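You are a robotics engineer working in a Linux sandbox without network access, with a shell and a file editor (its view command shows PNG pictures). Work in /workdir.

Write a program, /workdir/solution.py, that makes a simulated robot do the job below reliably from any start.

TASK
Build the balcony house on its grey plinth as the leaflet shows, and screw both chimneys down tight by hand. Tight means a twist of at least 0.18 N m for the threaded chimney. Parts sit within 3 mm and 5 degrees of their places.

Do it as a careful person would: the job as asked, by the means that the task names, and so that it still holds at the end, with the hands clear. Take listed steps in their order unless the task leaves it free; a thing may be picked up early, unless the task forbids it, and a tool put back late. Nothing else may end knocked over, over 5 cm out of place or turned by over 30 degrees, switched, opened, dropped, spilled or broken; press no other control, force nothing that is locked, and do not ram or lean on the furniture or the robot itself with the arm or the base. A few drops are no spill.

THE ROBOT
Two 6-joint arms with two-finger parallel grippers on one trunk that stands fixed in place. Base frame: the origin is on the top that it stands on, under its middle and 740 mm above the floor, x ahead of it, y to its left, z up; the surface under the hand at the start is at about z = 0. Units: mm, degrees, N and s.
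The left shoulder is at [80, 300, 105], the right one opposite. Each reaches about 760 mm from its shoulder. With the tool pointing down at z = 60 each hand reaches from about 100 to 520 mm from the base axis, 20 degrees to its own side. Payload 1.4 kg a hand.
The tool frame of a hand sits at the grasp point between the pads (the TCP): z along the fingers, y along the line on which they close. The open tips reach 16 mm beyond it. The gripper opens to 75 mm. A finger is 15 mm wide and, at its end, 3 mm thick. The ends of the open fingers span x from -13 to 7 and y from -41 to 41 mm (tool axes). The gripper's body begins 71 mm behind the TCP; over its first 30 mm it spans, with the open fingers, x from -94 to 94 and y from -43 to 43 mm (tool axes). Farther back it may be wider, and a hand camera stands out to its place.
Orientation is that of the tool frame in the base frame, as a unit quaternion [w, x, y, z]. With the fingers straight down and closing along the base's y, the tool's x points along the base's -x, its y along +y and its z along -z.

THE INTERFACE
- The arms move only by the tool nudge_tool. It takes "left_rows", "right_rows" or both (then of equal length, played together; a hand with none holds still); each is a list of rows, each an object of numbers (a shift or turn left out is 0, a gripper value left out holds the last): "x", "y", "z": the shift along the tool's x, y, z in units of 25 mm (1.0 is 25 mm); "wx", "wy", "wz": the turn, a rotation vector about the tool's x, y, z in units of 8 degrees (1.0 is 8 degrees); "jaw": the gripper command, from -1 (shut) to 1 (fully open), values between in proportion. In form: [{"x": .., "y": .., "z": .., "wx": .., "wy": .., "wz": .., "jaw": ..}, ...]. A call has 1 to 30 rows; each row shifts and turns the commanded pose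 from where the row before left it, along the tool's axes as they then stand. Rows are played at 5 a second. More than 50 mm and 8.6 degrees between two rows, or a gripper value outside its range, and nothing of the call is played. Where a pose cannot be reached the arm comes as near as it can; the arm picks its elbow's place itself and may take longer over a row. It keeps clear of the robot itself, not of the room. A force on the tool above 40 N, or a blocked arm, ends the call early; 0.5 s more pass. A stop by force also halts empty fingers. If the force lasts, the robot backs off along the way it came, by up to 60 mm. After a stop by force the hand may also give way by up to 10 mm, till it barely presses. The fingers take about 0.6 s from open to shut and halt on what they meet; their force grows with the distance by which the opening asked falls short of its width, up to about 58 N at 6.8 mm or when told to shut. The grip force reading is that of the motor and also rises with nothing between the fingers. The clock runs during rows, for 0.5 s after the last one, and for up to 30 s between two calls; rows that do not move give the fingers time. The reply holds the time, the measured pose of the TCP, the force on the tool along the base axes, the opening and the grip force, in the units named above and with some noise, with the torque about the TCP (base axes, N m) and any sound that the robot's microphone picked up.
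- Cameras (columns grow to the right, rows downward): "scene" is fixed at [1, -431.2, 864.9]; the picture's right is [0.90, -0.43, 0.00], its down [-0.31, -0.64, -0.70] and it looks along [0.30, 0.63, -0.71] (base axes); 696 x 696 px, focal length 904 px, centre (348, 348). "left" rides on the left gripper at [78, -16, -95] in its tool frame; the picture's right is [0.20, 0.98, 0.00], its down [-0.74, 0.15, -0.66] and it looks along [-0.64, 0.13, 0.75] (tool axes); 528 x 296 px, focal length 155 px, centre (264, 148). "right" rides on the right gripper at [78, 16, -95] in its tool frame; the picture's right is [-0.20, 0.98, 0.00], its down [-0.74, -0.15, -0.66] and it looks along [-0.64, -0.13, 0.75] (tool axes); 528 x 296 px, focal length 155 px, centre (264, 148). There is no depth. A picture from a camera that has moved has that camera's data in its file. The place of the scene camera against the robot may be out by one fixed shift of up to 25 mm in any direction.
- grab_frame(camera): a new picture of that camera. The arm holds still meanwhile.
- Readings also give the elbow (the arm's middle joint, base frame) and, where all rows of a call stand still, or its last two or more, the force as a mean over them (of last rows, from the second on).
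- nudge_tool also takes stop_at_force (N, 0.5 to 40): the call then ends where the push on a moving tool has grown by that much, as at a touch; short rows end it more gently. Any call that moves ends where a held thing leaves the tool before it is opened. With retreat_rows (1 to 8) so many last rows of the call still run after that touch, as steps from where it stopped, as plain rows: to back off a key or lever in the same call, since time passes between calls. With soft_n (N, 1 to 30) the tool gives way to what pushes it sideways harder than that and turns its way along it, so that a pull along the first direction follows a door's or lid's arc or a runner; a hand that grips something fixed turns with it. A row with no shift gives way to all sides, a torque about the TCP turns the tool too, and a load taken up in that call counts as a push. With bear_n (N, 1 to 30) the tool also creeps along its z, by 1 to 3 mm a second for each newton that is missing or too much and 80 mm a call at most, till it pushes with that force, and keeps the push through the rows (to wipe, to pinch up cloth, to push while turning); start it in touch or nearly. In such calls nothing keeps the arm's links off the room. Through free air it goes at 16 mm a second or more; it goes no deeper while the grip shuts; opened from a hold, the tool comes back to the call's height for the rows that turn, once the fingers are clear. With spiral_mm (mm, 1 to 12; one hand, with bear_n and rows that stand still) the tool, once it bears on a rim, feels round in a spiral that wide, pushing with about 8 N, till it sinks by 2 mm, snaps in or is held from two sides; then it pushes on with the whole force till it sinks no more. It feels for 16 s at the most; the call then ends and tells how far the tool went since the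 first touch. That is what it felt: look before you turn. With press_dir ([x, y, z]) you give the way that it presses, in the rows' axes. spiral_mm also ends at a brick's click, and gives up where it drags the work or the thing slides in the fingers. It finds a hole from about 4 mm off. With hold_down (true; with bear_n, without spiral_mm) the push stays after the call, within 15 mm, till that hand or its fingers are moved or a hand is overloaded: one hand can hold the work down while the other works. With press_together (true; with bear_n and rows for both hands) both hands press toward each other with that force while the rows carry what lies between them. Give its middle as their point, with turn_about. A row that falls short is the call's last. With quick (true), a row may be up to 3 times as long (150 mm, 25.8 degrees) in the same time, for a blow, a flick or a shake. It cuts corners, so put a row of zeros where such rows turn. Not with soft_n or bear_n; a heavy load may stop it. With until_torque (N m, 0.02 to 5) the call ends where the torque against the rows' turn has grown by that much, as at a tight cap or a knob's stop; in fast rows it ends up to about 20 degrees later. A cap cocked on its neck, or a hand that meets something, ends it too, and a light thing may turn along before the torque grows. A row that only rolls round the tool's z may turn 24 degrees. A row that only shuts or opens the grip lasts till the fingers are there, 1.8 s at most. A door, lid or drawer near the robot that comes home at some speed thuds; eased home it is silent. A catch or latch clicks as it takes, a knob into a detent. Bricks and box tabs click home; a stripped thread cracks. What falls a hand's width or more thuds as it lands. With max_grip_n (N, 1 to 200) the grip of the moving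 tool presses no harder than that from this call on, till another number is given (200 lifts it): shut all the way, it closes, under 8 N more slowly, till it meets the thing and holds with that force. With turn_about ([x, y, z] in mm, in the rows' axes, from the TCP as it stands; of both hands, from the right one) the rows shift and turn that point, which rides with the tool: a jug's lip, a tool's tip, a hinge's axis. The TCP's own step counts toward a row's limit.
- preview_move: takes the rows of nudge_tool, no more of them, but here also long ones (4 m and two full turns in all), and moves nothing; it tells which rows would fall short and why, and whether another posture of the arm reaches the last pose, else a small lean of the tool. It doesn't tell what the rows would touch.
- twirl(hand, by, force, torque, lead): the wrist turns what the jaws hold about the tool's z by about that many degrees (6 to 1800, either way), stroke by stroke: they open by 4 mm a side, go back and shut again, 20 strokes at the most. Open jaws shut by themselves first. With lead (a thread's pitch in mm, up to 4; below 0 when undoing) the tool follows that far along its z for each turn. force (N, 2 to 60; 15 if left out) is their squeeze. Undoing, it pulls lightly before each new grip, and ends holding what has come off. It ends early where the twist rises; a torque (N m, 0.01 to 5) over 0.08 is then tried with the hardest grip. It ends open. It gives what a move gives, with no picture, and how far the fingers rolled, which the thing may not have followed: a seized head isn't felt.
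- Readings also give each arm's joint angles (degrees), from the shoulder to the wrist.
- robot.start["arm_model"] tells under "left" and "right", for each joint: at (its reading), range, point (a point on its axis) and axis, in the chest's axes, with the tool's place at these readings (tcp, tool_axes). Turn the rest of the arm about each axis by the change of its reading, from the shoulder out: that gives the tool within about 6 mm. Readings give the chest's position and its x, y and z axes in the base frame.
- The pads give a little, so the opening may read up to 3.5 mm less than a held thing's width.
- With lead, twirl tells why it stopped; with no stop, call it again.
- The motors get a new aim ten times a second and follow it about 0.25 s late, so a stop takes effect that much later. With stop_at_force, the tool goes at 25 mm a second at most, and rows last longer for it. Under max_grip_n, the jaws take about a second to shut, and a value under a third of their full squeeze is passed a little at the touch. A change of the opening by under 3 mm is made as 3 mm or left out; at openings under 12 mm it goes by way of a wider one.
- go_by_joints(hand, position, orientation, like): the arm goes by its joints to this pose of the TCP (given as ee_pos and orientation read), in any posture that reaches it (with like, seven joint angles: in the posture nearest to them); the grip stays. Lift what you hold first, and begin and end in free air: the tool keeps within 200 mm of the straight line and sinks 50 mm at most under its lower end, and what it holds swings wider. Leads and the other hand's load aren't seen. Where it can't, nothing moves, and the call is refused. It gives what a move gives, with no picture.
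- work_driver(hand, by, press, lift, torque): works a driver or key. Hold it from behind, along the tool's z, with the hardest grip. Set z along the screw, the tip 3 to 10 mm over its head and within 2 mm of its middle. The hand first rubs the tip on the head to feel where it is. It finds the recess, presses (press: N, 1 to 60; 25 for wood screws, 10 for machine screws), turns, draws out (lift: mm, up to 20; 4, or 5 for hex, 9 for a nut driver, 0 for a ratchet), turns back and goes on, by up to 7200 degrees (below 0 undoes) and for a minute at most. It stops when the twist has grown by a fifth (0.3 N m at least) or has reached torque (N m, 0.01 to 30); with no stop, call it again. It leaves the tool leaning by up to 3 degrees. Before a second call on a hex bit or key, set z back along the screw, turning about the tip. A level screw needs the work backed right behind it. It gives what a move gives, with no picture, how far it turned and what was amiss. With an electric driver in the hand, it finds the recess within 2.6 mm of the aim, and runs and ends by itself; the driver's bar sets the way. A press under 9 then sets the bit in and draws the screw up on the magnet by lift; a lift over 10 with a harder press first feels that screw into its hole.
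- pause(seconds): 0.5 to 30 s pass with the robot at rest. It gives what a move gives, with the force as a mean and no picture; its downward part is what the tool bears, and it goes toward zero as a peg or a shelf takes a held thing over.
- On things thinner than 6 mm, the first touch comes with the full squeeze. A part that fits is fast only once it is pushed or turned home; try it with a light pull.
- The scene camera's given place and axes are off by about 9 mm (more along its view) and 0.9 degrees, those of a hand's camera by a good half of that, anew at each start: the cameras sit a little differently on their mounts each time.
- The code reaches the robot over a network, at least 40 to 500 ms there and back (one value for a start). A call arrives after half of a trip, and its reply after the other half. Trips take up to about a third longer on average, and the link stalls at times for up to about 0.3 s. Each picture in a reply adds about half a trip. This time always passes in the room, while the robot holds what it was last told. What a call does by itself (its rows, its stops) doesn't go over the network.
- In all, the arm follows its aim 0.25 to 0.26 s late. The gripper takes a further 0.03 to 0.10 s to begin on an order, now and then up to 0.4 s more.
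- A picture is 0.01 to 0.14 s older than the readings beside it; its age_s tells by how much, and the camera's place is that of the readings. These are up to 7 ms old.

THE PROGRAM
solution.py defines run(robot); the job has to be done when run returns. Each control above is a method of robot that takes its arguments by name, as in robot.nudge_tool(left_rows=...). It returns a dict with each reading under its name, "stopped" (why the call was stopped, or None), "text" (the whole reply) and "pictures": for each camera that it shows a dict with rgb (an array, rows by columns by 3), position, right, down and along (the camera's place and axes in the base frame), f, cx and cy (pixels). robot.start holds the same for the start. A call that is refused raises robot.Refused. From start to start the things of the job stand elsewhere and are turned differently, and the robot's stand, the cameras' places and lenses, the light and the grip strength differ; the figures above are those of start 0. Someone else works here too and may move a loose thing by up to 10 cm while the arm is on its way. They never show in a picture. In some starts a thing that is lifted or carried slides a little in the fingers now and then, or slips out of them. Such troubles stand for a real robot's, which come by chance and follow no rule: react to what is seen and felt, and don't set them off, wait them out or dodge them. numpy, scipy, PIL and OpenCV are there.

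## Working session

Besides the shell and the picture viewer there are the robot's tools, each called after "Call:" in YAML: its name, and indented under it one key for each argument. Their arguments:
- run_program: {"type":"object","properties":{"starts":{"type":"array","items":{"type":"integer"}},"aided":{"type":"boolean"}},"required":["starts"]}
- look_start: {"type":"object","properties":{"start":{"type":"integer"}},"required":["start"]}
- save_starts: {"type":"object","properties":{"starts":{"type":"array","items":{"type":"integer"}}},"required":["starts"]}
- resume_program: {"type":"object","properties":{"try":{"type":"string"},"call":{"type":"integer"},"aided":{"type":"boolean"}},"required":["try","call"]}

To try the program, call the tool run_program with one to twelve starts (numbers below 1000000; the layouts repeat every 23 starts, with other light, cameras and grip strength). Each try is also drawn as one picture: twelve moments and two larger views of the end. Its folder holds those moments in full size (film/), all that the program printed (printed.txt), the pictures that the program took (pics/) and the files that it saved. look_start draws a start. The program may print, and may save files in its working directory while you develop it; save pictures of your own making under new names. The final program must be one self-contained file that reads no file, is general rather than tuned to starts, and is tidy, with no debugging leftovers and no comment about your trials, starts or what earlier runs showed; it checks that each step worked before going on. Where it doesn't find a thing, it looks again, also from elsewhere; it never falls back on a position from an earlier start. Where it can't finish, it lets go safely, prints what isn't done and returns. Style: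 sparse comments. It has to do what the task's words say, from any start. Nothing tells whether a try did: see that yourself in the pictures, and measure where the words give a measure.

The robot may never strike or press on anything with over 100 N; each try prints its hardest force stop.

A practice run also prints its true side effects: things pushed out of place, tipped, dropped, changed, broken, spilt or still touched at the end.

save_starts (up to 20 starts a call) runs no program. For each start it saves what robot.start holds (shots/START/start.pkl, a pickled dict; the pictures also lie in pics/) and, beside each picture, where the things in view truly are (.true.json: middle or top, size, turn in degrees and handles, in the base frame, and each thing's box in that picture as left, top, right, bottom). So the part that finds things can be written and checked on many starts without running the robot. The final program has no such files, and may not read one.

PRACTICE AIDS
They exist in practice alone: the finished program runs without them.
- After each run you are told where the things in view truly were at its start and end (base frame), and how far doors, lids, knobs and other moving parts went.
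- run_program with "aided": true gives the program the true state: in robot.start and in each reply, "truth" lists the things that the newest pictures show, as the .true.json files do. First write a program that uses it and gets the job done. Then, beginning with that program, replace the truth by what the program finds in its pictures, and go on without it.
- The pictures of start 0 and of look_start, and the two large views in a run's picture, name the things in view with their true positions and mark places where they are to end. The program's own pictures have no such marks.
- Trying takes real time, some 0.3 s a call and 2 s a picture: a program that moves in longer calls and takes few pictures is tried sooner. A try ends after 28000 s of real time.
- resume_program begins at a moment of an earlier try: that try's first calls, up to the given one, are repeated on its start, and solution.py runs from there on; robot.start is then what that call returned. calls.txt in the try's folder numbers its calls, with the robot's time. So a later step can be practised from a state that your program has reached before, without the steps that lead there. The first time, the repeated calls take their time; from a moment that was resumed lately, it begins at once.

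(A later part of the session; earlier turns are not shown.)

```bash
cd /workdir && cat src/solid.py src/parts.py
```

```text
from kin import *

# ---------------------------------------------------------------- solids

(NOTHING, WHITE, STONE, STEEL, BLUE, RED, BROWN, CLAY, GREEN, YELLOW, WOOD, DARK, PAPER,
 ROBOT) = range(14)


def box(paint, x0, x1, y0, y1, z0, z1):
    ring = np.array([[x0, y0, z0], [x1, y0, z0], [x1, y1, z0], [x0, y1, z0]], float)
    return paint, ring, ring + (0, 0, z1 - z0), "sharp"


def drum(paint, x, y, z0, z1, r0, r1=None, sides=16):
    a = (np.arange(sides) + 0.5) * 2 * np.pi / sides
    swell = 1 / math.cos(math.pi / sides) if sides <= 8 else 1.007
    ring = np.c_[np.cos(a), np.sin(a), 0 * a] * swell
    top = ring * (r1 or r0) + (x, y, z1)
    return paint, ring * r0 + (x, y, z0), top, "sharp" if sides <= 8 else "round"


def hole(x, y, z, r, paint=DARK):
    return drum(paint, x, y, z - 0.1, z + 0.02, r)[:3] + ("flat",)


def patch(paint, x0, x1, y, z0, z1):
    ring = np.array([[x0, y, z0], [x1, y, z0], [x1, y, z1], [x0, y, z1]], float)
    out = np.array([0, np.sign(y), 0])
    return paint, ring - 0.1 * out, ring + 0.02 * out, "flat"


def beam(paint, x0, x1, section):
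    ring = np.array([[x0, y, z] for y, z in section], float)
    return paint, ring, ring + (x1 - x0, 0, 0), "sharp"


def limb(a, b, r):
    a, b = np.array(a, float), np.array(b, float)
    axes = np.linalg.svd([b - a])[2]
    ring = drum(ROBOT, 0, 0, 0, 0, r, sides=8)[1][:, :2] @ axes[1:]
    cap = unit(b - a) * 0.8 * r
    return ROBOT, ring + a - cap, ring + b + cap, "sharp"


class Shape:
    """A union of convex solids, each spanned by two rings of corners."""

    def __init__(self, solids):
        self.paint = np.array([s[0] for s in solids])
        self.planes = np.zeros((len(solids), max(len(s[1]) for s in solids) + 2, 4))
        self.planes[..., 3] = 1
        self.corners = np.concatenate([np.r_[s[1], s[2]] for s in solids])
        self.low = np.array([np.r_[s[1], s[2]].min(0) for s in solids])
        self.high = np.array([np.r_[s[1], s[2]].max(0) for s in solids])
        self.middle = (self.low.min(0) + self.high.max(0)) / 2
        self.radius = norm(self.corners - self.middle).max()
        edges = []
        for k, (_, A, B, style) in enumerate(solids):
            n, centre = len(A), (A.mean(0) + B.mean(0)) / 2
            A2, B2 = np.roll(A, -1, 0), np.roll(B, -1, 0)
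            normal = np.r_[np.cross(B2 - A, B - A2),
                           [np.cross(A, A2).sum(0), np.cross(B, B2).sum(0)]]
            on = np.r_[(A + A2 + B + B2) / 4, [A.mean(0), B.mean(0)]]
            normal = unit(normal * np.sign((normal * (on - centre)).sum(1))[:, None])
            self.planes[k, :n + 2] = np.c_[normal, (normal * on).sum(1)]
            for i in range(n):
                edges.append((B[i], B2[i], normal[i], normal[n + 1], False))
                if style != "flat":
                    edges.append((A[i], A2[i], normal[i], normal[n], False))
                    edges.append((A[i], B[i], normal[i], normal[(i - 1) % n], style == "round"))
        self.a, self.b, self.n1, self.n2, self.round = (np.array(c) for c in zip(*edges))

    def cast(self, origin, rays):
        """Every hit, the nearest last: the ray's number, depth, paint and normal."""
        step = 1 / np.where(abs(rays) < 1e-9, 1e-9, rays).T[..., None]
        t0, t1 = ((corner - origin).T[:, None] * step for corner in (self.low, self.high))
        ray, solid = np.nonzero(np.maximum(t0, t1).min(0) > np.minimum(t0, t1).max(0).clip(0))
        planes = self.planes[solid, :, :3]
        rate = (planes @ rays[ray, :, None])[..., 0]
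        rate[abs(rate) < 1e-9] = 1e-9
        t = (self.planes[..., 3] - self.planes[..., :3] @ origin)[solid] / rate
        enter = np.where(rate < 0, t, -np.inf)
        face, depth = enter.argmax(1), enter.max(1)
        hit = np.nonzero((depth < np.where(rate > 0, t, np.inf).min(1)) & (depth > 0))[0]
        hit = hit[np.argsort(-depth[hit])]
        return ray[hit], depth[hit], self.paint[solid[hit]], planes[hit, face[hit]]


class Node:
    """A pose under a parent, with the spread (mm, degrees) allowed round its prior."""

    def __init__(self, T, parent=None, spread=(1,) * 6, shape=None):
        self.parent, self.shape = parent, shape
        self.put(T, spread)

    def put(self, T, spread):
        self.T, self.prior, self.spread = T, T, np.array(spread, float)

    @property
    def world(self):
        return self.T if self.parent is None else self.parent.world @ self.T

    @property
    def middle(self):
        return apply(self.world, self.shape.middle)

    def chain(self):
        return [self] + (self.parent.chain() if self.parent else [])


def cast(origin, rays, bodies):
    depth, paint = np.full(len(rays), 1e5), np.zeros(len(rays), int)
    normal, which = np.zeros((len(rays), 3)), np.full(len(rays), -1)
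    for k, body in enumerate(bodies):
        W = body.world
        to = apply(W, body.shape.middle) - origin
        clear = to @ to - body.shape.radius ** 2
        near = np.nonzero(rays @ to > (math.sqrt(clear) if clear > 0 else -np.inf))[0]
        if len(near):
            i, d, p, n = body.shape.cast((origin - W[:3, 3]) @ W[:3, :3], rays[near] @ W[:3, :3])
            first = d < depth[near[i]]
            i = near[i][first]
            depth[i], paint[i], normal[i], which[i] = d[first], p[first], n[first] @ W[:3, :3].T, k
    return depth, paint, normal, which
from solid import *

# ---------------------------------------------------------------- the kit and the robot's body

PEG_X = (-54, -18, 18, 54)


def storey(height, slots, half, frame, paint):
    solids = [box(WHITE, -70, 70, -10.5, 23.3, 0, height)]
    walls = [-70] + [x + k * half for x in slots for k in BOTH] + [70]
    solids += [box(WHITE, a, b, -20, -10.5, 0, height) for a, b in zip(walls[::2], walls[1::2])]
    for x in slots:
        solids.append(box(paint, x - half, x + half, -20, -10.5, 0, 4.7))
        solids += [box(paint, x + k * frame, x + k * (frame + 8), -23.3, -20, 0, height - 0.8)
                   for k in BOTH]
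    return solids + [hole(45 * k, 0.3, height, 4.2) for k in BOTH]


def panel(paint, half, pane, sill):
    return [box(paint, -half, half, -4, 4, 0, 62.8)] + [
        patch(DARK, 1.3 * k, pane * k, -4, sill, 57) for k in BOTH]


SOLIDS = {
    "plinth": [box(STONE, -84.7, 84.7, -59.7, 59.7, 0, 19.7)]
    + [drum(STEEL, 45 * k, 28, 19.7, 212, 2.9) for k in BOTH]
    + [box(BLUE, 68 * k - 4.2, 68 * k + 4.2, -36.2, -27.8, 19.7, 90) for k in BOTH],
    "ground storey": storey(70, [0], 18.5, 15, BLUE)
    + [patch(RED, 23 * k, 70 * k, -20, 0, 20) for k in BOTH]
    + [patch(BLUE, 34.3 * k, 55.7 * k, -20, 30, 55) for k in BOTH],
    "door": panel(GREEN, 18, 11.8, 40.2),
    "floor": [box(BROWN, -78, 78, -27.5, 47.5, 0, 6.8), box(BROWN, -78, 78, -47.5, -27.5, 0, 17.8)]
    + [hole(45 * k, 22.5, 6.8, 4.6) for k in BOTH] + [hole(x, -37.5, 17.8, 4.8) for x in PEG_X],
    "upper storey": storey(72, [-30, 30], 14.5, 11, RED),
    "shutter": panel(YELLOW, 14, 8.9, 43),
    "baluster": [drum(BLUE, 0, 0, *d, sides=12) for d in (
        (0, 10, 3.8), (10, 13.5, 6.3), (13.5, 19, 4.4, 6.2), (19, 29.3, 6.2, 4.4),
        (29.3, 32, 6.3), (32, 39.4, 2.9))],
    "handrail": [box(RED, -70, 70, -8, 8, 0, 10.8)] + [hole(x, 0, 10.8, 4) for x in PEG_X],
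    "roof": [beam(CLAY, -88, 88, [(-46, 0), (46, 0), (46, 5), (11, 21.5), (-11, 21.5), (-46, 5)]),
             box(CLAY, -88, 88, -11, 11, 20, 36)] + [hole(45 * k, 0, 36, 4) for k in BOTH],
    "chimney": [drum(WHITE, 0, 0, *d, sides=8) for d in (
        (0, 24, 10.1), (24, 26.8, 12.1), (26.8, 30, 12.1, 5.8))] + [hole(0, 0, 30, 5.4)],
    "door rack": [box(WOOD, -85, 85, -15, 15, 0, 17.8)],
    "peg rack": [box(WOOD, -85, 85, -14, 14, 0, 15)]
    + [hole(x, 0, 15, 5) for x in (-63, -21, 21, 63)],
    "leaflet": [beam(PAPER, -210, 210, [(-96.5, 0), (-94, 0), (39, 264), (37, 265)]),
                box(PAPER, -210, 210, -90, 96.5, 0, 1.5)],
}
SHAPES = {name: Shape(solids) for name, solids in SOLIDS.items()}

# Sections of a finger from its tip back: z, least x, inner and outer y.
FINGER = np.array([(14.6, -4.4, 0, 2.75), (3.6, -16, 0.4, 4.8), (-11.8, -29.3, 0.95, 7.6),
                   (-51.2, -63.5, 3.4, 24.2), (-62, -100, 4.1, 26)])
FINGER_FACE = 5.8
# Capsules round the arm: frame, two ends, radius.
LIMBS = [(0, (0, 0, -85), (5, 0, -30), 45), (1, (0, -16, 0), (0, 16, 0), 40),
         (1, (0, 0, 40), (0, 0, 230), 35), (2, (0, -16, 0), (0, 16, 0), 40),
         (2, (-55, -16, 20), (-55, 16, 20), 36), (2, (-52, 0, 40), (0, 0, 250), 31),
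         (3, (0, -12, 0), (0, 12, 0), 34), (3, (-70, 0, 72), (0, 0, 72), 34),
         (3, (-10, 0, 20), (-10, 0, 60), 34), (5, (0, 0, 0), (0, 0, 65), 30)]
MAST = [((0, 0, 0), (0, 0, 40), 62), ((0, 0, 60), (0, 0, 800), 24), ((0, 0, 800), (30, 0, 950), 45)]


@functools.lru_cache(8)
def hand_shape(width, rim):
    half = width / 2
    solids = [box(ROBOT, -102, 8 + rim, -max(43, half + 26 + rim), max(43, half + 26 + rim), -130, -64 + rim)]
    for k in BOTH:
        rings = [np.array([(x - rim, a - rim, z), (FINGER_FACE + rim, a - rim, z),
                           (FINGER_FACE + rim, b + rim, z), (x - rim, b + rim, z)]) + (0, half, rim)
                 for z, x, a, b in FINGER]
        solids += [(ROBOT, a * (1, k, 1), b * (1, k, 1), "sharp") for a, b in zip(rings, rings[1:])]
    return Shape(solids)


LIMB_SHAPES = {k: Shape([limb(a, b, r + 3) for j, a, b, r in LIMBS if j == k]) for k in (0, 1, 2, 3, 5)}
LIMB_SHAPES[6] = Shape([box(ROBOT, -15, 100, -36, 36, -135, -104)])
MAST_BODY = Node(np.eye(4), shape=Shape([limb(*m) for m in MAST]))
```

```bash
cd /workdir && cat src/see.py
```

```text
from parts import *

# ---------------------------------------------------------------- pictures and model fitting

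OPPONENT = np.array([[1 / 3, 1 / 3, 1 / 3], [1.0, -1.0, 0.0], [-0.45, -0.45, 0.9]], np.float32)
# Log colours against the table's: lightness and its spread, hue, saturation, its change with
# lightness, its spread, and the spread across the hue.
TONES = {NOTHING: (-0.1, 0.25, -55, 0.0, 0.0, 0.016, 0.02),
         WHITE: (0.3, 0.36, -56, 0.055, -0.08, 0.022, 0.02),
         STONE: (-0.2, 0.28, -53, 0.16, -0.06, 0.034, 0.02),
         BLUE: (-1.0, 0.55, 113, 0.42, -0.08, 0.17, 0.06),
         RED: (-0.8, 0.55, -29, 0.89, -0.22, 0.22, 0.045),
         BROWN: (-0.85, 0.3, -44, 0.6, -0.3, 0.1, 0.035),
         CLAY: (-0.4, 0.33, -40, 0.72, -0.22, 0.085, 0.03),
         GREEN: (-0.57, 0.5, -139, 0.27, -0.14, 0.085, 0.08),
         YELLOW: (-0.15, 0.45, -72, 0.55, -0.31, 0.11, 0.04),
         WOOD: (-0.27, 0.38, -57, 0.5, -0.12, 0.075, 0.028)}
SHADED = 0.3


def camera_pose(picture):
    u, _, v = np.linalg.svd(np.array([picture["right"], picture["down"], picture["along"]]).T)
    T = shift(picture["position"])
    T[:3, :3] = u @ v
    return T


def lookup(image, uv, how=cv2.INTER_LINEAR):
    flat = (uv.reshape(-1, 2) - 0.5).clip(-9, 9999)
    grid = np.zeros((len(flat) // 128 * 128 + 128, 2), np.float32)
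    grid[:len(flat)] = flat
    out = cv2.remap(image, grid.reshape(-1, 128, 2), None, how, borderMode=cv2.BORDER_REPLICATE)
    return out.reshape(len(grid), -1)[:len(flat)].reshape(uv.shape[:-1] + image.shape[2:])


def lattice(*ranges):
    return np.stack(np.meshgrid(*ranges, indexing="ij"), -1).astype(float)


def log_colour(rgb):
    return np.log(rgb + np.float32(8)) @ OPPONENT.T


class View:
    def __init__(self, picture, node, robot_bodies=()):
        self.rgb, self.f = np.asarray(picture["rgb"]), picture["f"]
        self.centre = np.array([picture["cx"], picture["cy"]])
        self.size = np.array(self.rgb.shape[1::-1])
        self.node, self.robot_bodies, self.grey = node, list(robot_bodies), None

    @property
    def eye(self):
        return self.node.world[:3, 3]

    @property
    @functools.lru_cache(3)
    def image(self):
        return cv2.GaussianBlur(cv2.transform(self.rgb.astype(np.float32), OPPONENT), (0, 0), 0.55)

    @property
    @functools.lru_cache(2)
    def grain(self):
        """The edges' strength and direction, the angle doubled."""
        gx, gy = (cv2.Sobel(self.image, -1, *d, scale=1 / 8) for d in ((1, 0), (0, 1)))
        xx, yy, xy = (cv2.transform(a, np.ones((1, 3))) for a in (gx * gx, gy * gy, gx * gy))
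        k = 1 / (xx + yy + (0.06 * (self.image[..., 0] + 30)) ** 2)
        return cv2.merge([(xx - yy) * k, 2 * xy * k])

    @property
    @functools.lru_cache(2)
    def paint_maps(self):
        return np.concatenate([(255 * self.paints(rows)).astype(np.uint8) for rows in
                               np.array_split(cv2.GaussianBlur(self.rgb, (0, 0), 0.7), 12)], 1)

    def paints(self, rgb):
        """How likely each paint is for these colours."""
        light, a, b = np.moveaxis(log_colour(rgb) - np.float32(self.grey), -1, 0).copy()
        odds = np.zeros((ROBOT + 1,) + light.shape, np.float32)
        for paint, (l0, dl, hue, s0, slope, ds, dh) in TONES.items():
            c, s = math.cos(math.radians(hue)), math.sin(math.radians(hue))
            miss = (((light - l0) / dl) ** 2 + ((c * a + s * b - s0 - slope * (light - l0)) / ds) ** 2
                    + ((c * b - s * a) / dh) ** 2)
            odds[paint] = (dl * ds * dh) ** -0.7 / np.square(np.square(1 + miss / 5))
        odds /= odds.sum(0) + 0.5
        odds[PAPER], odds[DARK] = odds[WHITE], light < -0.5
        return odds

    def table_colours(self):
        uv = lattice(*(np.arange(3, n, 7) for n in self.size)).reshape(-1, 2)
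        rays = self.rays(uv)
        p = self.eye - rays * self.eye[2] / np.minimum(rays[:, 2:], -1e-3)
        top = (abs(p[:, :2] - (290, 0)) < (240, 600)).all(1)
        return log_colour(lookup(self.rgb, uv[top][cast(self.eye, rays[top], self.robot_bodies)[3] < 0]))

    def project(self, P):
        c = apply(inv(self.node.world), P)
        return c[..., :2] / np.maximum(c[..., 2:], 1e-3) * self.f + self.centre

    def rays(self, uv):
        d = np.concatenate([(uv - self.centre) / self.f, np.ones(uv.shape[:-1] + (1,))], -1)
        return unit(d) @ self.node.world[:3, :3].T

    def within(self, uv, rim=3):
        return ((uv > rim) & (uv < self.size - rim)).all(-1)


def commonest_grey(colours):
    colours = colours[(norm(colours[:, 1:]) < 0.22) & (colours[:, 0] > 3.8)]
    some = colours[::len(colours) // 400 + 1] / (0.3, 0.02, 0.02)
    crowd = norm(some[:, None] - some) < 1
    return some[crowd[crowd.sum(1).argmax()]].mean(0) * (0.3, 0.02, 0.02)


class Outline:
    """Points on the edges of a body that one view can see."""

    def __init__(self, view, body, others=(), gap=2.5):
        self.view, self.body = view, body
        shape, W = body.shape, body.world
        eye = apply(inv(W), view.eye)
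        front1, front2 = (((eye - shape.a) * n).sum(1) > 0 for n in (shape.n1, shape.n2))
        edge = np.nonzero(np.where(shape.round, front1 != front2, front1 | front2))[0]
        a, b = shape.a[edge] - eye, shape.b[edge] - eye
        la, lb, length = norm(a), norm(b), norm(unit(a) - unit(b)) * view.f / gap
        count = np.ceil(length + 1e-6).astype(int)
        i = np.repeat(np.arange(len(edge)), count)
        s = (np.arange(len(i)) - (np.cumsum(count) - count)[i] + 0.5) / count[i]
        s = s * la[i] / (s * la[i] + (1 - s) * lb[i])
        self.points, self.along = shape.a[edge[i]] + (b - a)[i] * s[:, None], unit(b - a)[i]
        self.weight = (length / count)[i] * np.where(apply(W, self.points)[:, 2] < 1, SHADED, 1)
        self.inward = np.zeros(len(i))
        uv, n = self.pixels()
        shown = view.within(uv) & (length[i] > 0.08)
        self.keep(shown)
        rays = view.rays(uv[shown] + n[shown] * np.array([0, -0.2, 0.2, -1.9, 1.9])[:, None, None])
        bodies = list(dict.fromkeys([body, *others, *view.robot_bodies])) if shown.any() else []
        depth, paint, normal, which = cast(view.eye, rays.reshape(-1, 3), bodies)
        depth, paint, which = (x.reshape(5, len(self.points)) for x in (depth, paint, which))
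        normal = normal.reshape(rays.shape)

        def differ(j, k, limit):
            bent = ((normal[j] * normal[k]).sum(1) < limit) & (paint[j] != NOTHING)
            return (paint[j] != paint[k]) | bent

        reach = norm(self.points - eye)
        self.weight *= np.where(paint[1] != paint[2], 1.0, 0.5)
        self.weight *= np.where(differ(1, 3, -0.2) | differ(2, 4, -0.2), 0.3, 1.0)
        sharp = ~shape.round[edge[i][shown]]
        self.weight *= np.where((differ(1, 3, 0.5) | differ(2, 4, 0.5)) & sharp, 0.5, 1.0)
        main = (which == 0) & (paint == shape.paint[0])
        self.inward = 1.0 * main[2] - main[1]
        hidden = ((paint == ROBOT) & (which > 0) & (depth < reach + 3)).any(0)
        self.keep((depth[0] > reach - 0.2) & differ(1, 2, 0.85) & ~hidden)
        self.anchor = self.pixels()[0]

    def keep(self, mask):
        for name in ("points", "along", "weight", "inward"):
            setattr(self, name, getattr(self, name)[mask])

    def pixels(self):
        uv, ahead = self.view.project(apply(self.body.world, [self.points, self.points + 0.05 * self.along]))
        return uv, unit(ahead - uv)[:, ::-1] * (-1, 1)

    def match(self, reach):
        """Finds the picture's edge across each point, within about reach pixels."""
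        uv, n = self.pixels()
        s = np.arange(-math.ceil(2 * reach) - 3, math.ceil(2 * reach) + 4) * 0.5
        line = uv[:, None] + n[:, None] * s[:, None]
        side = 1.1 * (n[:, ::-1] * (1, -1))[:, None]
        taps = lookup(self.view.image, np.array([line - side, line, line + side]), cv2.INTER_CUBIC)
        mean = taps.mean(0)
        slope, skew = norm(mean[:, 2:] - mean[:, :-2]), norm(taps[2] - taps[0])[:, 2:-2] / 2.2
        left, mid, right = slope[:, :-2], slope[:, 1:-1], slope[:, 2:]
        force = (mid - skew - 1.0).clip(0) / (mean[:, 2:-2, 0].clip(0) + 30)
        force = force / (force + 0.045) * ((mid >= left) & (mid > right))
        best = (force * np.exp(-(s[2:-2] / reach) ** 2 * 0.7)).argmax(1)
        left, mid, right, self.force = (x[np.arange(len(uv)), best] for x in (left, mid, right, force))
        offset = s[2:-2][best] + (0.25 * (right - left) / (2 * mid - left - right + 1e-6)).clip(-0.3, 0.3)
        self.normal, self.target = n, uv + n * offset[:, None]

    def residual(self):
        P, C = apply(self.body.world, self.points), self.view.node.world
        c = (P - C[:3, 3]) @ C[:3, :3]
        z = np.maximum(c[:, 2:], 1.0)
        x = c[:, :2] / z
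        miss = ((x * self.view.f + self.view.centre - self.target) * self.normal).sum(1)
        pull = np.c_[self.normal, -(self.normal * x).sum(1)] * self.view.f / z @ C[:3, :3].T
        return miss, P, pull

    def support(self):
        miss = self.residual()[0]
        return (self.weight * (self.force / 0.45).clip(0, 1) * np.exp(-(miss / 0.8) ** 2)).sum()


def normal_equations(outlines, nodes, scale):
    H = np.diag(np.concatenate([node.spread for node in nodes]) ** -2.0)
    g = H @ twist(np.array([inv(node.prior) @ node.T for node in nodes])).ravel()
    for o in outlines:
        carriers = o.body.chain()
        moving = [k for k, node in enumerate(nodes) if (node in carriers) != (node in o.view.node.chain())]
        if not moving:
            continue
        miss, P, pull = o.residual()
        w = o.weight * o.force / (1 + (miss / scale) ** 2) ** 2 / (0.45 * scale + 0.2) ** 2
        J = []
        for k in moving:
            W = nodes[k].world
            along = pull @ W[:3, :3] * (1 if nodes[k] in carriers else -1)
            J += [along, np.radians(np.cross((P - W[:3, 3]) @ W[:3, :3], along))]
        J, columns = np.hstack(J), (6 * np.array(moving)[:, None] + np.arange(6)).ravel()
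        H[np.ix_(columns, columns)] += J.T @ (J * w[:, None])
        g[columns] += J.T @ (w * miss)
    return H, g


def align(views, bodies, nodes, others=(), reaches=(3.0, 2.0, 1.2), solve=np.linalg.solve):
    """Moves the nodes till the bodies' edges lie on those of the pictures."""
    others = [*bodies, *others]
    outlines = [Outline(v, b, others) for v in views for b in bodies]
    for reach in reaches:
        outlines = [o if abs(o.pixels()[0] - o.anchor).max() < 1.5 else Outline(o.view, o.body, others)
                    for o in outlines if len(o.points)]
        outlines = [o for o in outlines if len(o.points)]
        for o in outlines:
            o.match(reach)
        for scale in (1.1 * reach, 0.6 * reach):
            steps = untwist(-solve(*normal_equations(outlines, nodes, scale)).reshape(-1, 6))
            for node, step in zip(nodes, steps):
                node.T = node.T @ step
    return outlines


def agreement(outlines, body=None, view=None):
    """The share of the expected edges that is seen, and their amount."""
    mine = [o for o in outlines if body in (None, o.body) and view in (None, o.view)]
    total = sum(o.weight.sum() for o in mine)
    return sum(o.support() for o in mine) / (total + 1.0), total


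def colour_agreement(views, body, others):
    """The share of a body that shows its own paint, small patches counting for more."""
    seen, expected = np.zeros((2, ROBOT + 1))
    for view in views:
        uv = view.project(apply(body.world, body.shape.corners)).clip(0, view.size)
        low, high = uv.min(0), uv.max(0)
        uv = lattice(*np.linspace(low, high, 20).T).reshape(-1, 2)
        _, paint, _, which = cast(view.eye, view.rays(uv), [body, *others, *view.robot_bodies])
        uv, paint = uv[which == 0], paint[which == 0]
        area = np.prod(high - low) ** 0.75
        np.add.at(expected, paint, area)
        odds = view.paints(lookup(view.rgb, uv))[paint, np.arange(len(uv))]
        np.add.at(seen, paint, area * np.minimum(2 * odds, 1))
    weight = np.sqrt(expected)
    weight[STEEL] = 0
    return (seen / (expected + 1e-9)) @ weight / (weight.sum() + 1e-9)


class Matcher:
    """Scores many poses at once against a picture's edges and the borders of one paint."""

    def __init__(self, view, paint=None):
        self.view, self.field, self.blurred = view, view.grain, {}
        if paint is not None:
            area = view.paint_maps[paint].astype(np.float32) / 255
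            slopes = [cv2.Sobel(area, -1, *d, scale=0.4) for d in ((1, 0), (0, 1))]
            self.field = cv2.merge([view.grain, *slopes])

    def search(self, bodies, node, spread, others=(), blurs=(3.5, 2.4, 1.6, 1.0), count=2000):
        view = self.view
        outlines = [Outline(view, b, [*bodies, *others], gap=4) for b in bodies]
        P, n, w, inward = (np.concatenate(x) for x in zip(*[
            (apply(o.body.world, o.points), o.pixels()[1], o.weight, o.inward) for o in outlines]))
        if len(P) < 4:
            return 0.0
        some = np.argsort(-w * RANDOM.uniform(0.3, 1, len(w)))[:80 + 12 * len(bodies)]
        wanted = np.c_[n[:, 0] ** 2 - n[:, 1] ** 2, 2 * n.prod(1), n * inward[:, None]] * w[:, None]
        wanted = np.float32(wanted[some, :self.field.shape[2]] / (w[some].sum() + 1.5)).ravel()
        local = np.float32(np.c_[apply(inv(node.world), P[some]), np.ones(len(some))].T)
        lens = np.c_[np.eye(3, 2) * view.f, np.r_[view.centre - 0.5, 1], np.zeros(3)]
        lens = lens @ inv(view.node.world) @ node.world
        x, spread = np.zeros((1, 6)), np.array(spread, float)
        for level, blur in enumerate(blurs):
            if blur not in self.blurred:
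                self.blurred[blur] = cv2.GaussianBlur(self.field, (0, 0), blur)
            tries = count // 3 if level else count
            x = np.r_[x, x[np.arange(tries) % len(x)] + RANDOM.normal(size=(tries, 6)) * spread]
            c = (np.float32(lens @ untwist(x)).reshape(-1, 4) @ local).reshape(len(x), 3, -1)
            z = np.maximum(c[:, 2], 1)
            found = cv2.remap(self.blurred[blur], c[:, 0] / z, c[:, 1] / z, cv2.INTER_LINEAR)
            score = found.reshape(len(x), -1) @ wanted
            x, spread = x[np.argsort(-score)[:max(3, count // 80 >> level)]], spread * (0.5 if level else 0.3)
        node.T = node.T @ (inv(untwist(x[0])) if node in view.node.chain() else untwist(x[0]))
        return score.max()
```

```bash
cd /workdir && cat src/find.py src/arm.py
```

```text
from see import *

# ---------------------------------------------------------------- finding things

STOCK = {"plinth": 1, "roof": 1, "floor": 1, "door": 1, "shutter": 2, "door rack": 1, "peg rack": 1,
         "leaflet": 2, "upper storey": 1, "ground storey": 1, "handrail": 1, "baluster": 4, "chimney": 2}
FIXTURES = ("door rack", "peg rack", "leaflet")
SYMMETRY = {"roof": 2, "handrail": 2, "door rack": 2, "peg rack": 2, "chimney": 8, "baluster": 24}
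RACK_FLOOR = 6.0
SIDES_DOWN = [rx(90), rx(-90), ry(90), ry(-90), rx(180)]
TOPPLED = {"ground storey": SIDES_DOWN, "upper storey": SIDES_DOWN, "door": SIDES_DOWN[:4] + [rx(0)],
           "shutter": SIDES_DOWN[:4] + [rx(0)], "floor": [rx(188.4)], "baluster": [rx(90)],
           "roof": [rx(221.5), rx(180)], "handrail": [rx(90)], "chimney": [rx(85.2)]}


def rests(name, toppled):
    """Poses in which a part may lie at the origin."""
    if not toppled:
        return [shift(UP * RACK_FLOOR * (name in ("door", "shutter")))]
    return [raised(R, -apply(R, SHAPES[name].corners)[:, 2].min()) for R in TOPPLED.get(name, [])]


class Part(Node):
    def __init__(self, name, T):
        super().__init__(T, shape=SHAPES[name])
        self.name = name

    def loosen(self, slide, swivel, rise=0.25, tilt=0.15):
        """Sets the spread round the present pose, given along and across the table."""
        R = self.world[:3, :3] ** 2
        self.put(self.T, np.sqrt(np.square([(slide, slide, rise), (tilt, tilt, swivel)]) @ R).ravel())

    def depth_in(self, other):
        """How deep the middles of this part's solids lie in another's."""
        p = apply(inv(other.world) @ self.world, (self.shape.low + self.shape.high) / 2)[:, None]
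        return np.minimum(p - other.shape.low, other.shape.high - p).min(2).max()


def likely_spots(view, name, height, known, count):
    """Places on the table where a picture shows a part's paint that nothing known explains."""
    shape = SHAPES[name]
    paint, step = shape.paint[0], max(3.0, shape.radius / 16)
    grid = lattice(np.arange(-60, 760, step), np.arange(-860, 860, step), [height])[:, :, 0]
    uv = view.project(grid)
    mass = lookup(view.paint_maps[paint], uv) / np.float32(255) * view.within(uv)
    mass[(mass < 0.4) | (norm(grid - view.eye) > 0.2 * shape.radius * view.f)] = 0
    hit = cast(view.eye, unit(grid[mass > 0] - view.eye), [*known, *view.robot_bodies])[1]
    mass[mass > 0] *= ~np.isin(hit, (paint, ROBOT, PAPER, STEEL))
    size = 0.3 * shape.radius / step
    peak = cv2.GaussianBlur(mass, (0, 0), size) - 0.8 * cv2.GaussianBlur(mass, (0, 0), 3 * size)
    i, j = np.nonzero((peak == cv2.dilate(peak, np.ones((int(2 * size) * 2 + 1,) * 2))) & (peak > 0.08))
    best = np.argsort(-peak[i, j])[:count]
    return grid[i[best], j[best]]


def guesses(matcher, name, rest, spot, known):
    """The poses round a spot that suit one picture best."""
    shape, view = SHAPES[name], matcher.view
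    period = 360 / SYMMETRY.get(name, 1) if rest[2, 2] > 0.9 else 360
    pixels = shape.radius * view.f / norm(spot - view.eye)
    blurs = (5.0, 2.4, 1.6) if pixels > 70 else (2.4, 1.6, 1.0) if pixels > 15 else (1.6, 1.0, 1.0)
    found = []
    for yaw in np.arange(0, period, 22.5):
        T = rz(yaw) @ rest
        part = Part(name, shift((spot - apply(T, shape.middle)) * (1, 1, 0)) @ T)
        part.loosen(2 + shape.radius / 7, 7)
        found.append((matcher.search([part], part, part.spread, known, blurs, 400), part))
    found.sort(key=lambda f: -f[0])
    return [part for score, part in found[:3] if score > max(0.25, 0.75 * found[0][0])]


def judge(part, views, known, slack=1.0):
    """Fits a part to the pictures; tells from 0 to 1 how well it suits them."""
    others = [k for k in known if k is not part]
    part.loosen(6, 6, 0.25 * slack ** 2, 0.15 * slack)
    edges, amount = agreement(align(views, [part], [part], others))
    if amount < 3 + part.shape.radius / 5 or any(part.depth_in(k) > 3 for k in others):
        return 0.0
    part.dbg = edges, colour_agreement(views, part, others), amount  # DEV
    return edges * min(1.0, 0.15 + colour_agreement(views, part, others))


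def best_views(views, point, count):
    views = [v for v in views if v.within(v.project(point))
             and cast(v.eye, unit([point - v.eye]), v.robot_bodies)[0][0] > norm(point - v.eye)]
    return sorted(views, key=lambda v: norm(point - v.eye) / v.f)[:count]


def hunt(name, wanted, view, views, known, toppled=False, slack=1.0):
    """Up to so many parts of a kind that one view shows and the others bear out."""
    matcher, found = Matcher(view, SHAPES[name].paint[0]), []
    poses = rests(name, toppled)
    if not poses:
        return []
    height = np.mean([apply(rest, SHAPES[name].middle)[2] for rest in poses]) * (0.15 if name == "plinth" else 1)
    for spot in likely_spots(view, name, height, known, wanted + 3):
        some = list(dict.fromkeys([view] + best_views(views, spot, 4)))
        rated = [(judge(part, some, known + found, slack), part) for rest in poses
                 for part in guesses(matcher, name, rest, spot, known + found)]
        merit, part = max(rated, key=lambda r: r[0], default=(0, None))
        TRACE.append((name, spot, merit, part))  # DEV
        if merit > 0.5:
            found.append(part)
        if len(found) == wanted:
            break
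    return found
TRACE = []  # DEV
from find import *

# ---------------------------------------------------------------- the arms

# True less read: joint zeros, sag per N m, the camera's mount, the foot's place, joint 1's play.
ERROR_MEAN = np.r_[np.zeros(6), 0, 0.04, 0.03, 0.28, 0.75, 0, np.zeros(6), 0, 0, 0, 0, -1, 0, 0.15]
ERROR_SPREAD = np.r_[1, 1, 1, 2.5, 2.5, 2.5, 0.01, 0.03, 0.07, 0.12, 0.3, 0.01,
                     4, 4, 4, 0.6, 0.6, 0.6, 10, 4, 4, 0.4, 0.5, 0.1, 0.04]
FRICTION_BAND = np.array([0.2, 0.3, 0.3, 0.3, 0.25, 0.25])
FULLY_OPEN = 75.0


class Setback(Exception):
    """A step did not work out; the job goes on from what is seen next."""


class Arm:
    """One arm. Its poses are true ones, converted to and from readings by an error model."""

    def __init__(self, robot, hand):
        self.robot, self.hand, self.foot = robot, hand, foot(hand)
        self.error, self.trim, self.node = ERROR_MEAN.copy(), np.eye(4), Node(np.eye(4))
        self.lead, self.swing, self.q, self.held, self.grey = np.zeros(6), 0.0, None, None, None
        self.note(robot.start)
        self.given_mount = inv(fk(hand, self.q)) @ camera_pose(robot.start["pictures"][hand])

    def model(self, q, swing=0.0, error=None):
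        e = self.error if error is None else error
        q = q + e[:6] + e[6:12] * gravity_moments(self.hand, q)
        q[..., 0] -= e[24] * swing
        return self.stand(e) @ fk(self.hand, q)

    def stand(self, error):
        return shift(self.foot) @ untwist(error[18:24]) @ shift(-self.foot)

    def mount(self, error=None):
        return self.given_mount @ untwist((self.error if error is None else error)[12:18])

    def joints(self, T):
        q = ik(self.hand, inv(self.stand(self.error)) @ T @ inv(self.trim)) - self.error[:6]
        q[..., 0] += self.error[24] * self.swing
        return q - self.error[6:12] * gravity_moments(self.hand, q)

    @property
    def tool(self):
        return self.node.T

    def bodies(self):
        links = frames(self.hand, ik(self.hand, self.tool))
        return [Node(links[k], shape=shape) for k, shape in LIMB_SHAPES.items()] + [
            Node(self.tool, shape=hand_shape(round(self.width), 2.5))]

    def note_pose(self, reading):
        q = ik(self.hand, reading)
        if self.q is not None:
            self.lead = (self.lead - (q - self.q)).clip(-FRICTION_BAND, FRICTION_BAND)
            self.swing = float(np.clip(self.swing + (q[0] - self.q[0]) / 0.15, -1, 1))
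        self.q = q
        self.node.put(self.model(q, self.swing) @ self.trim, (0.8, 0.8, 0.8, 0.15, 0.15, 0.15))

    def note(self, reply):
        self.width, self.force, self.torque, self.squeeze = (np.array(reply[f"{self.hand}_{key}"]) + 0.0 for key in (
            "gripper_width", "force", "wrist_torque", "grip_force"))
        reading = shift(reply[self.hand + "_ee_pos"])
        reading[:3, :3] = Rotation.from_quat(np.roll(reply[self.hand + "_orientation"], -1)).as_matrix()
        self.note_pose(reading)
        self.reply = reply  # DEV

    def keep_trim(self):
        """Takes over what the pictures have shown of the tool's true pose."""
        self.trim = inv(self.model(self.q, self.swing)) @ self.tool

    def send(self, rows, **options):
        for k in range(0, len(rows), 30):
            reply = self.robot.nudge_tool(**{self.hand + "_rows": rows[k:k + 30]}, **options)
            self.note(reply)
            if reply["stopped"]:
                return reply["stopped"]
        return None

    def play(self, path, opening=None, **options):
        """Runs through joint readings, aiming beyond them by what friction holds back."""
        path = np.r_[[self.q], path]
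        lead, aims = self.lead, [fk(self.hand, self.q + self.lead)]
        for before, q in zip(path, path[1:]):
            lead = lead + (np.sign(q - before) * FRICTION_BAND - lead) * np.minimum(abs(q - before) / 0.25, 1)
            aim = fk(self.hand, q + lead)
            distance, angle = apart(aims[-1], aim)
            aims += list(straight(aims[-1], aim, 45)[1:]) if distance > 48 or angle > 8.4 else [aim]
        steps = twist(inv(np.array(aims[:-1])) @ np.array(aims[1:])) / (25, 25, 25, 8, 8, 8)
        rows = [dict(zip(("x", "y", "z", "wx", "wy", "wz"), step)) for step in steps.tolist()]
        if opening is not None:
            rows[0]["jaw"] = self.jaw_value(opening)
        self.lead = lead + path[-1] - self.q
        return self.send(rows, **options)

    @staticmethod
    def jaw_value(opening):
        return float(np.clip(2 * opening / FULLY_OPEN - 1, -1, 1))

    def jaws(self, opening):
        self.send([{"jaw": self.jaw_value(opening)}])

    def line(self, T, step=20.0, **options):
        return self.play(self.joints(straight(self.tool, T, step)[1:]), **options)
```

```bash
cd /workdir && cat data6.py vw.py t_find.py lay.py probe6.py; ls runs; cat probe4.py
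```

```text
import os; os.environ['OPENBLAS_NUM_THREADS']='1'
import sys,pickle,json,time; sys.path.insert(0,'/workdir/src')
from find import *
from vw import *
cv2.setNumThreads(1)
np.set_printoptions(precision=2,suppress=True,linewidth=200)
NAME={'house plinth':'plinth','ground storey':'ground storey','upper storey':'upper storey','balcony floor':'floor','tiled roof':'roof','handrail':'handrail','baluster':'baluster','threaded chimney':'chimney','house door':'door','balcony shutter':'shutter','leaflet':'leaflet'}
def arm_bodies(h,q,w=75):
    F=frames(h,q); return [Node(F[k],shape=s) for k,s in LIMB_SHAPES.items()]+[Node(F[6],shape=hand_shape(w,6))]
def err(part,truth):
    c=[t for t in truth if NAME.get(t['name'])==part.name]
    if part.name in ('door rack','peg rack'):
        c=[dict(t,centre=np.add(t['centre'],[-71*(part.name=='peg rack'),0,0])) for t in truth if t['name']=='house door']
    if not c: return 999,0
    t=min(c,key=lambda t:norm((part.middle-t['centre'])[:2]))
    return norm((part.middle-t['centre'])[:2]),abs(wrap(heading(part.world[:3,0])-t['yaw'],360/SYMMETRY.get(part.name,1)))*(part.name not in('baluster','chimney'))
import cv2, numpy as np
def mont(ims, cols, path, scale=1.0, labels=None):
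    ims=[cv2.resize(np.ascontiguousarray(i),None,fx=scale,fy=scale,interpolation=cv2.INTER_CUBIC if scale>1 else cv2.INTER_AREA) if scale!=1 else i.copy() for i in ims]
    h=max(i.shape[0] for i in ims); w=max(i.shape[1] for i in ims)
    rows=(len(ims)+cols-1)//cols
    M=np.zeros((rows*h,cols*w,3),np.uint8)
    for k,i in enumerate(ims):
        i=np.ascontiguousarray(i)
        if labels: cv2.putText(i,str(labels[k]),(3,14),0,0.5,(255,255,0),1)
        M[k//cols*h:k//cols*h+i.shape[0],k%cols*w:k%cols*w+i.shape[1]]=i
    cv2.imwrite(path,M[...,::-1])
def overlay(view, outlines, k=3, pad=12, size=None, gamma=0.8, dots=True):
    uv=[o.pixels()[0] for o in outlines if o.view is view and len(o.points)]
    if not uv: uv=[np.array([[0,0],view.size],float)]
    uv=np.concatenate(uv); lo=uv.min(0)-pad; hi=uv.max(0)+pad
    if size: k=min(size[0]/(hi-lo)[0],size[1]/(hi-lo)[1],9); c=(lo+hi)/2; lo=c-np.array(size)/k/2; wh=size
    else: wh=tuple(((hi-lo)*k).astype(int))
    M=np.array([[k,0,(0.5-lo[0])*k-0.5],[0,k,(0.5-lo[1])*k-0.5]])
    im=(255*(cv2.warpAffine(view.rgb,M,wh,flags=cv2.INTER_CUBIC)/255)**gamma).astype(np.uint8)
    if dots:
        for p in (uv-lo)*k-0.5: cv2.circle(im,(int(p[0]*8),int(p[1]*8)),7,(0,255,0),-1,cv2.LINE_AA,3)
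    return im
from data6 import *
ims=[]
for st in eval(sys.argv[1]):
    s=pickle.load(open(f'shots/{st}/start.pkl','rb')); p=s['pictures']['scene']; tr=json.load(open(f'shots/{st}/pics/000_scene.true.json'))['things']
    v=View(p,Node(camera_pose(p),None,[9,9,12,.6,.6,.6]),[MAST_BODY]+[b for h in SIDE for b in arm_bodies(h,np.delete(s[h+'_joint angles'],2))])
    v.grey=commonest_grey(v.table_colours()); known=[]; t=time.time(); TRACE.clear()
    for name,n in STOCK.items():
        new=hunt(name,n,v,[v],known,slack=6 if len(known)<2 else 3 if len(known)<4 else 2); known+=new
        if new and len(known)<7:
            for b in known:
                T=rests(b.name,False)[0]; T=shift(b.T[:3,3]*(1,1,0))@rz(heading(b.T[:3,0]))@T; b.prior=T; b.spread=np.array([30,30,.25,.15,.15,20])
            align([v],known,known+[v.node],(),(2,1.2))
    out=[]
    for name,spot,m,part in TRACE:
        if part is not None and m>0:
            e=err(part,tr); ok=e[0]<35 and e[1]<8
            if name!='leaflet' and ((ok and m<0.56) or (not ok and m>0.42)): out.append(f"{'low' if ok else 'FALSE'} {name} {m:.2f} ({part.dbg[0]:.2f} {part.dbg[1]:.2f} {part.dbg[2]:.0f})")
    print(st,f'{time.time()-t:.1f}s',len(known),'missing',[n for n,k in STOCK.items() if sum(b.name==n for b in known)<(k if n!='leaflet' else 1)],out)
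    im=v.rgb.copy()
    for b in known+v.robot_bodies:
        rb=v.robot_bodies; v.robot_bodies=rb if b in known else []
        for uv in Outline(v,b,known).pixels()[0].astype(int): im[uv[1],uv[0]]=(0,255,0) if b in known else (255,0,255)
        v.robot_bodies=rb
    ims.append(im)
mont(ims[:6],3,'v/a.png',.95)
import json,glob,pickle,numpy as np,cv2,sys
sys.path.insert(0,'src')
from kin import *
from vw import mont
def things(st):
    out=[]
    for f in glob.glob(f'shots/{st}/pics/*.true.json')+glob.glob(f'shots/{st+23}/pics/*.true.json')+glob.glob(f'shots/{st+46}/pics/*.true.json'):
        for t in json.load(open(f))['things']:
            if not any(t['name']==o['name'] and np.linalg.norm(np.subtract(t['centre'],o['centre']))<3 for o in out): out.append(t)
    return out
COL={'house plinth':(150,150,150),'ground storey':(255,120,120),'upper storey':(255,255,255),'balcony floor':(140,80,40),'tiled roof':(230,110,50),'handrail':(255,0,0),'baluster':(60,90,255),'threaded chimney':(255,255,255),'house door':(0,200,0),'balcony shutter':(255,230,0)}
def draw(st):
    k=0.3; im=np.zeros((int(900*k),int(1650*k),3),np.uint8)+30
    px=lambda p:(int((800-p[1])*k*8),int((820-p[0])*k*8))
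    for s in (300,-300):
        for r in (40,300,500): cv2.circle(im,px((60,s)),int(r*k*8),(70,70,70),1,16,3)
    for t in things(st):
        c=np.array([[1,1],[1,-1],[-1,-1],[-1,1]])*np.array(t['size'][:2])/2
        P=c@rz(t['yaw'])[:2,:2].T+t['centre'][:2]
        cv2.polylines(im,[np.array([px(p) for p in P])],True,COL.get(t['name'],(0,160,160)),1,16,3)
        if t['name'] in COL: cv2.line(im,px(P[1]),px(P[2]),COL[t['name']],2,16,3)
    sc=pickle.load(open(f'shots/{st}/start.pkl','rb'))['pictures']['scene']
    cv2.circle(im,px(sc['position']),30,(255,0,255),1,16,3)
    return im
if __name__=='__main__':
    mont([draw(s) for s in range(12)],3,'v/a.png',labels=list(range(12)))
    mont([draw(s) for s in range(12,23)],3,'v/b.png',labels=list(range(12,23)))
def run(robot):
    np.set_printoptions(precision=1,suppress=True,linewidth=220)
    h='left' if robot.start['pictures']['scene']['position'][1]>0 else 'right'
    a=Arm(robot,h); a.error*=0; a.note(robot.start); a.line(raised(a.tool,40)); rng=np.random.default_rng(0)
    for mode in (0,1,2):
        R=[]
        for k in range(7):
            T=shift(a.foot)@rz(SIDE[h]*rng.uniform(10,40))@shift([rng.uniform(280,350),0,rng.uniform(150,270)])@ry(180-rng.uniform(30,58))
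            q=a.joints(raised(T,20)); a.play(np.linspace(a.q,q,8)[1:]); a.line(T,10); E=[twist(inv(shift(T[:3,3]))@a.tool@inv(T)@shift(T[:3,3]))]
            for i in range(5):
                if mode==0: a.line(T)
                elif mode==1:
                    B=a.tool.copy(); B[:2,3]=T[:2,3]; v=a.tool[:3,:3].T@(B-a.tool)[:3,3]/25; a.send([dict(x=v[0],y=v[1],z=v[2])])
                else:
                    B=a.tool.copy(); B[:3,3]=T[:3,3]; q=a.joints(T if i<2 else B); d=np.sign(a.joints(raised(T,10))-q); d[[0,4,5]]=1,-1,1
                    a.play([q+d*1.0,q+d*1.0,q+d*0.4,q])
                E.append(twist(inv(shift(T[:3,3]))@a.tool@inv(T)@shift(T[:3,3])))
            R.append(E)
        R=np.array(R); print(mode,'xy',np.sqrt((R[...,:2]**2).sum(-1).mean(0)).round(2).tolist(),'best',np.minimum.accumulate(norm(R[...,:2]),1).max(0),'z',np.sqrt((R[...,2]**2).mean(0)),'ang',np.sqrt((R[...,3:]**2).sum(-1).mean(0)).round(2).tolist())
003_start2
004_start2
005_start2
006_start0
006_start1
006_start14
006_start16
006_start4
006_start5
007_start16
008_start15
008_start4
class Q(P):
    def __init__(s,robot,h):
        P.__init__(s,robot,h); s.cmd=s.T; s.log=[]
    def call(s,rows,**k):
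        for r in rows: s.cmd=s.cmd@pose(rot([8*r.get(a,0) for a in ('wx','wy','wz')]),[25*r.get(a,0) for a in 'xyz'])
        P.call(s,rows,**k)
        s.log.append(dict(cmd=s.cmd,T=s.T,q=s.q,n=len(rows),F=s.r[s.h+'_force'],M=s.r[s.h+'_wrist_torque'],t=s.r['clock'],real=time.time()))
def run(robot):
    t0=time.time()
    A=[Q(robot,h) for h in SIDE]; tr=robot.start['truth']
    kit=[t for t in tr if t['name'] in ('house plinth','ground storey','upper storey','balcony floor','tiled roof','house door')]
    rng=np.random.default_rng(int(abs(robot.start['pictures']['scene']['position'][0])*10))
    for a in A:
        p=a.T[:3,3].copy(); p[2]=165; a.line(pose(a.T[:3,:3],p))
        j=np.array([60,300*SIDE[a.h]]); a.joint(a.high(j+300*unit(p[:2]-j),280))
    for az in (100,40):
        for a in A: a.joint(a.high(np.array([60,300*SIDE[a.h]])+(rz(az*SIDE[a.h])@[300,0,0])[:2],280))
        A[0].shot('park','scene')
    for a in A:
        n=0; h=a.h; Ts=[]
        mount=inv(pose(Rotation.from_quat(robot.start[h+'_orientation'],scalar_first=True).as_matrix(),robot.start[h+'_ee_pos']))
        pic=robot.start['pictures'][h]; eye=apply(mount,pic['position']); along=mount[:3,:3]@pic['along']
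        while len(Ts)<14:
            q=rng.uniform([-60,-30,35,0,25,-112],[55,45,120,84,155,112]); T=fk(h,q)
            pts=apply(T,[[0,40,16],[0,-40,16],[-102,60,-60],[-102,-60,-60],[97,0,-107]])
            if pts[:,2].min()<245 or pts[:,2].min()>290 or pts[:,0].max()>480 or (pts[:,1]*SIDE[h]).min()<-50: continue
            e=apply(T,eye); d=T[:3,:3]@along
            if d[2]>-0.45: continue
            if sum(unit(np.array(t['centre'])-e)@d>0.78 for t in kit)<3: continue
            Ts.append(T)
        while Ts:
            k=int(np.argmin([abs(ik(h,T)-a.q).max() for T in Ts])); a.joint(Ts.pop(k)); a.shot('cal')
        a.joint(a.high(np.array([60,300*SIDE[h]])+(rz(20*SIDE[h])@[340,0,0])[:2],280))
        if h=='left':
            a.call([{}]); q=ik(h,a.cmd); a.mark=len(a.log)
            for d in [2]+[-0.25]*10+[0.25]*10:
                B=fk(h,q); q=q+d; a.path([B,fk(h,q)])
        pickle.dump(a.log,open(f'log_{h}.pkl','wb'))
    print('real',round(t0%10000),round(time.time()%10000),'sim',A[1].r['clock'])
```

View /workdir/start0/pics/000_scene.png

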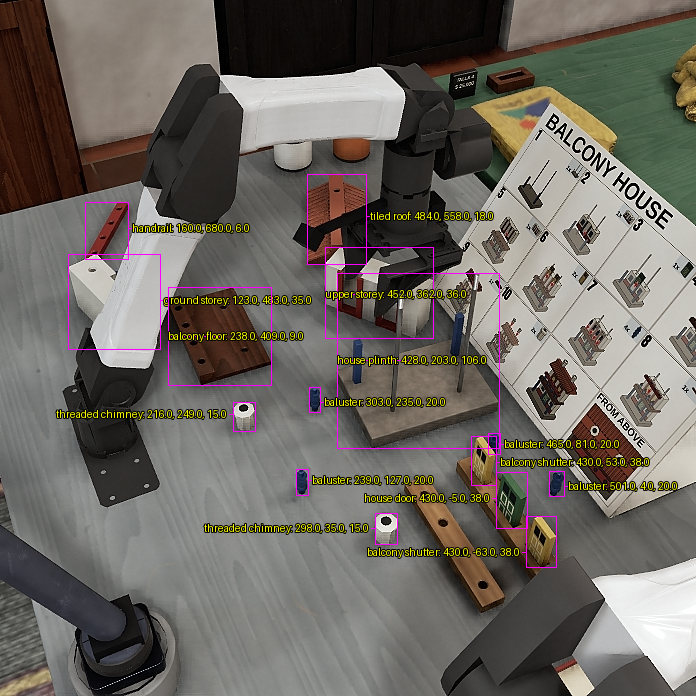

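```bash
cd /workdir && python lay.py
```

```text
(no output)
```

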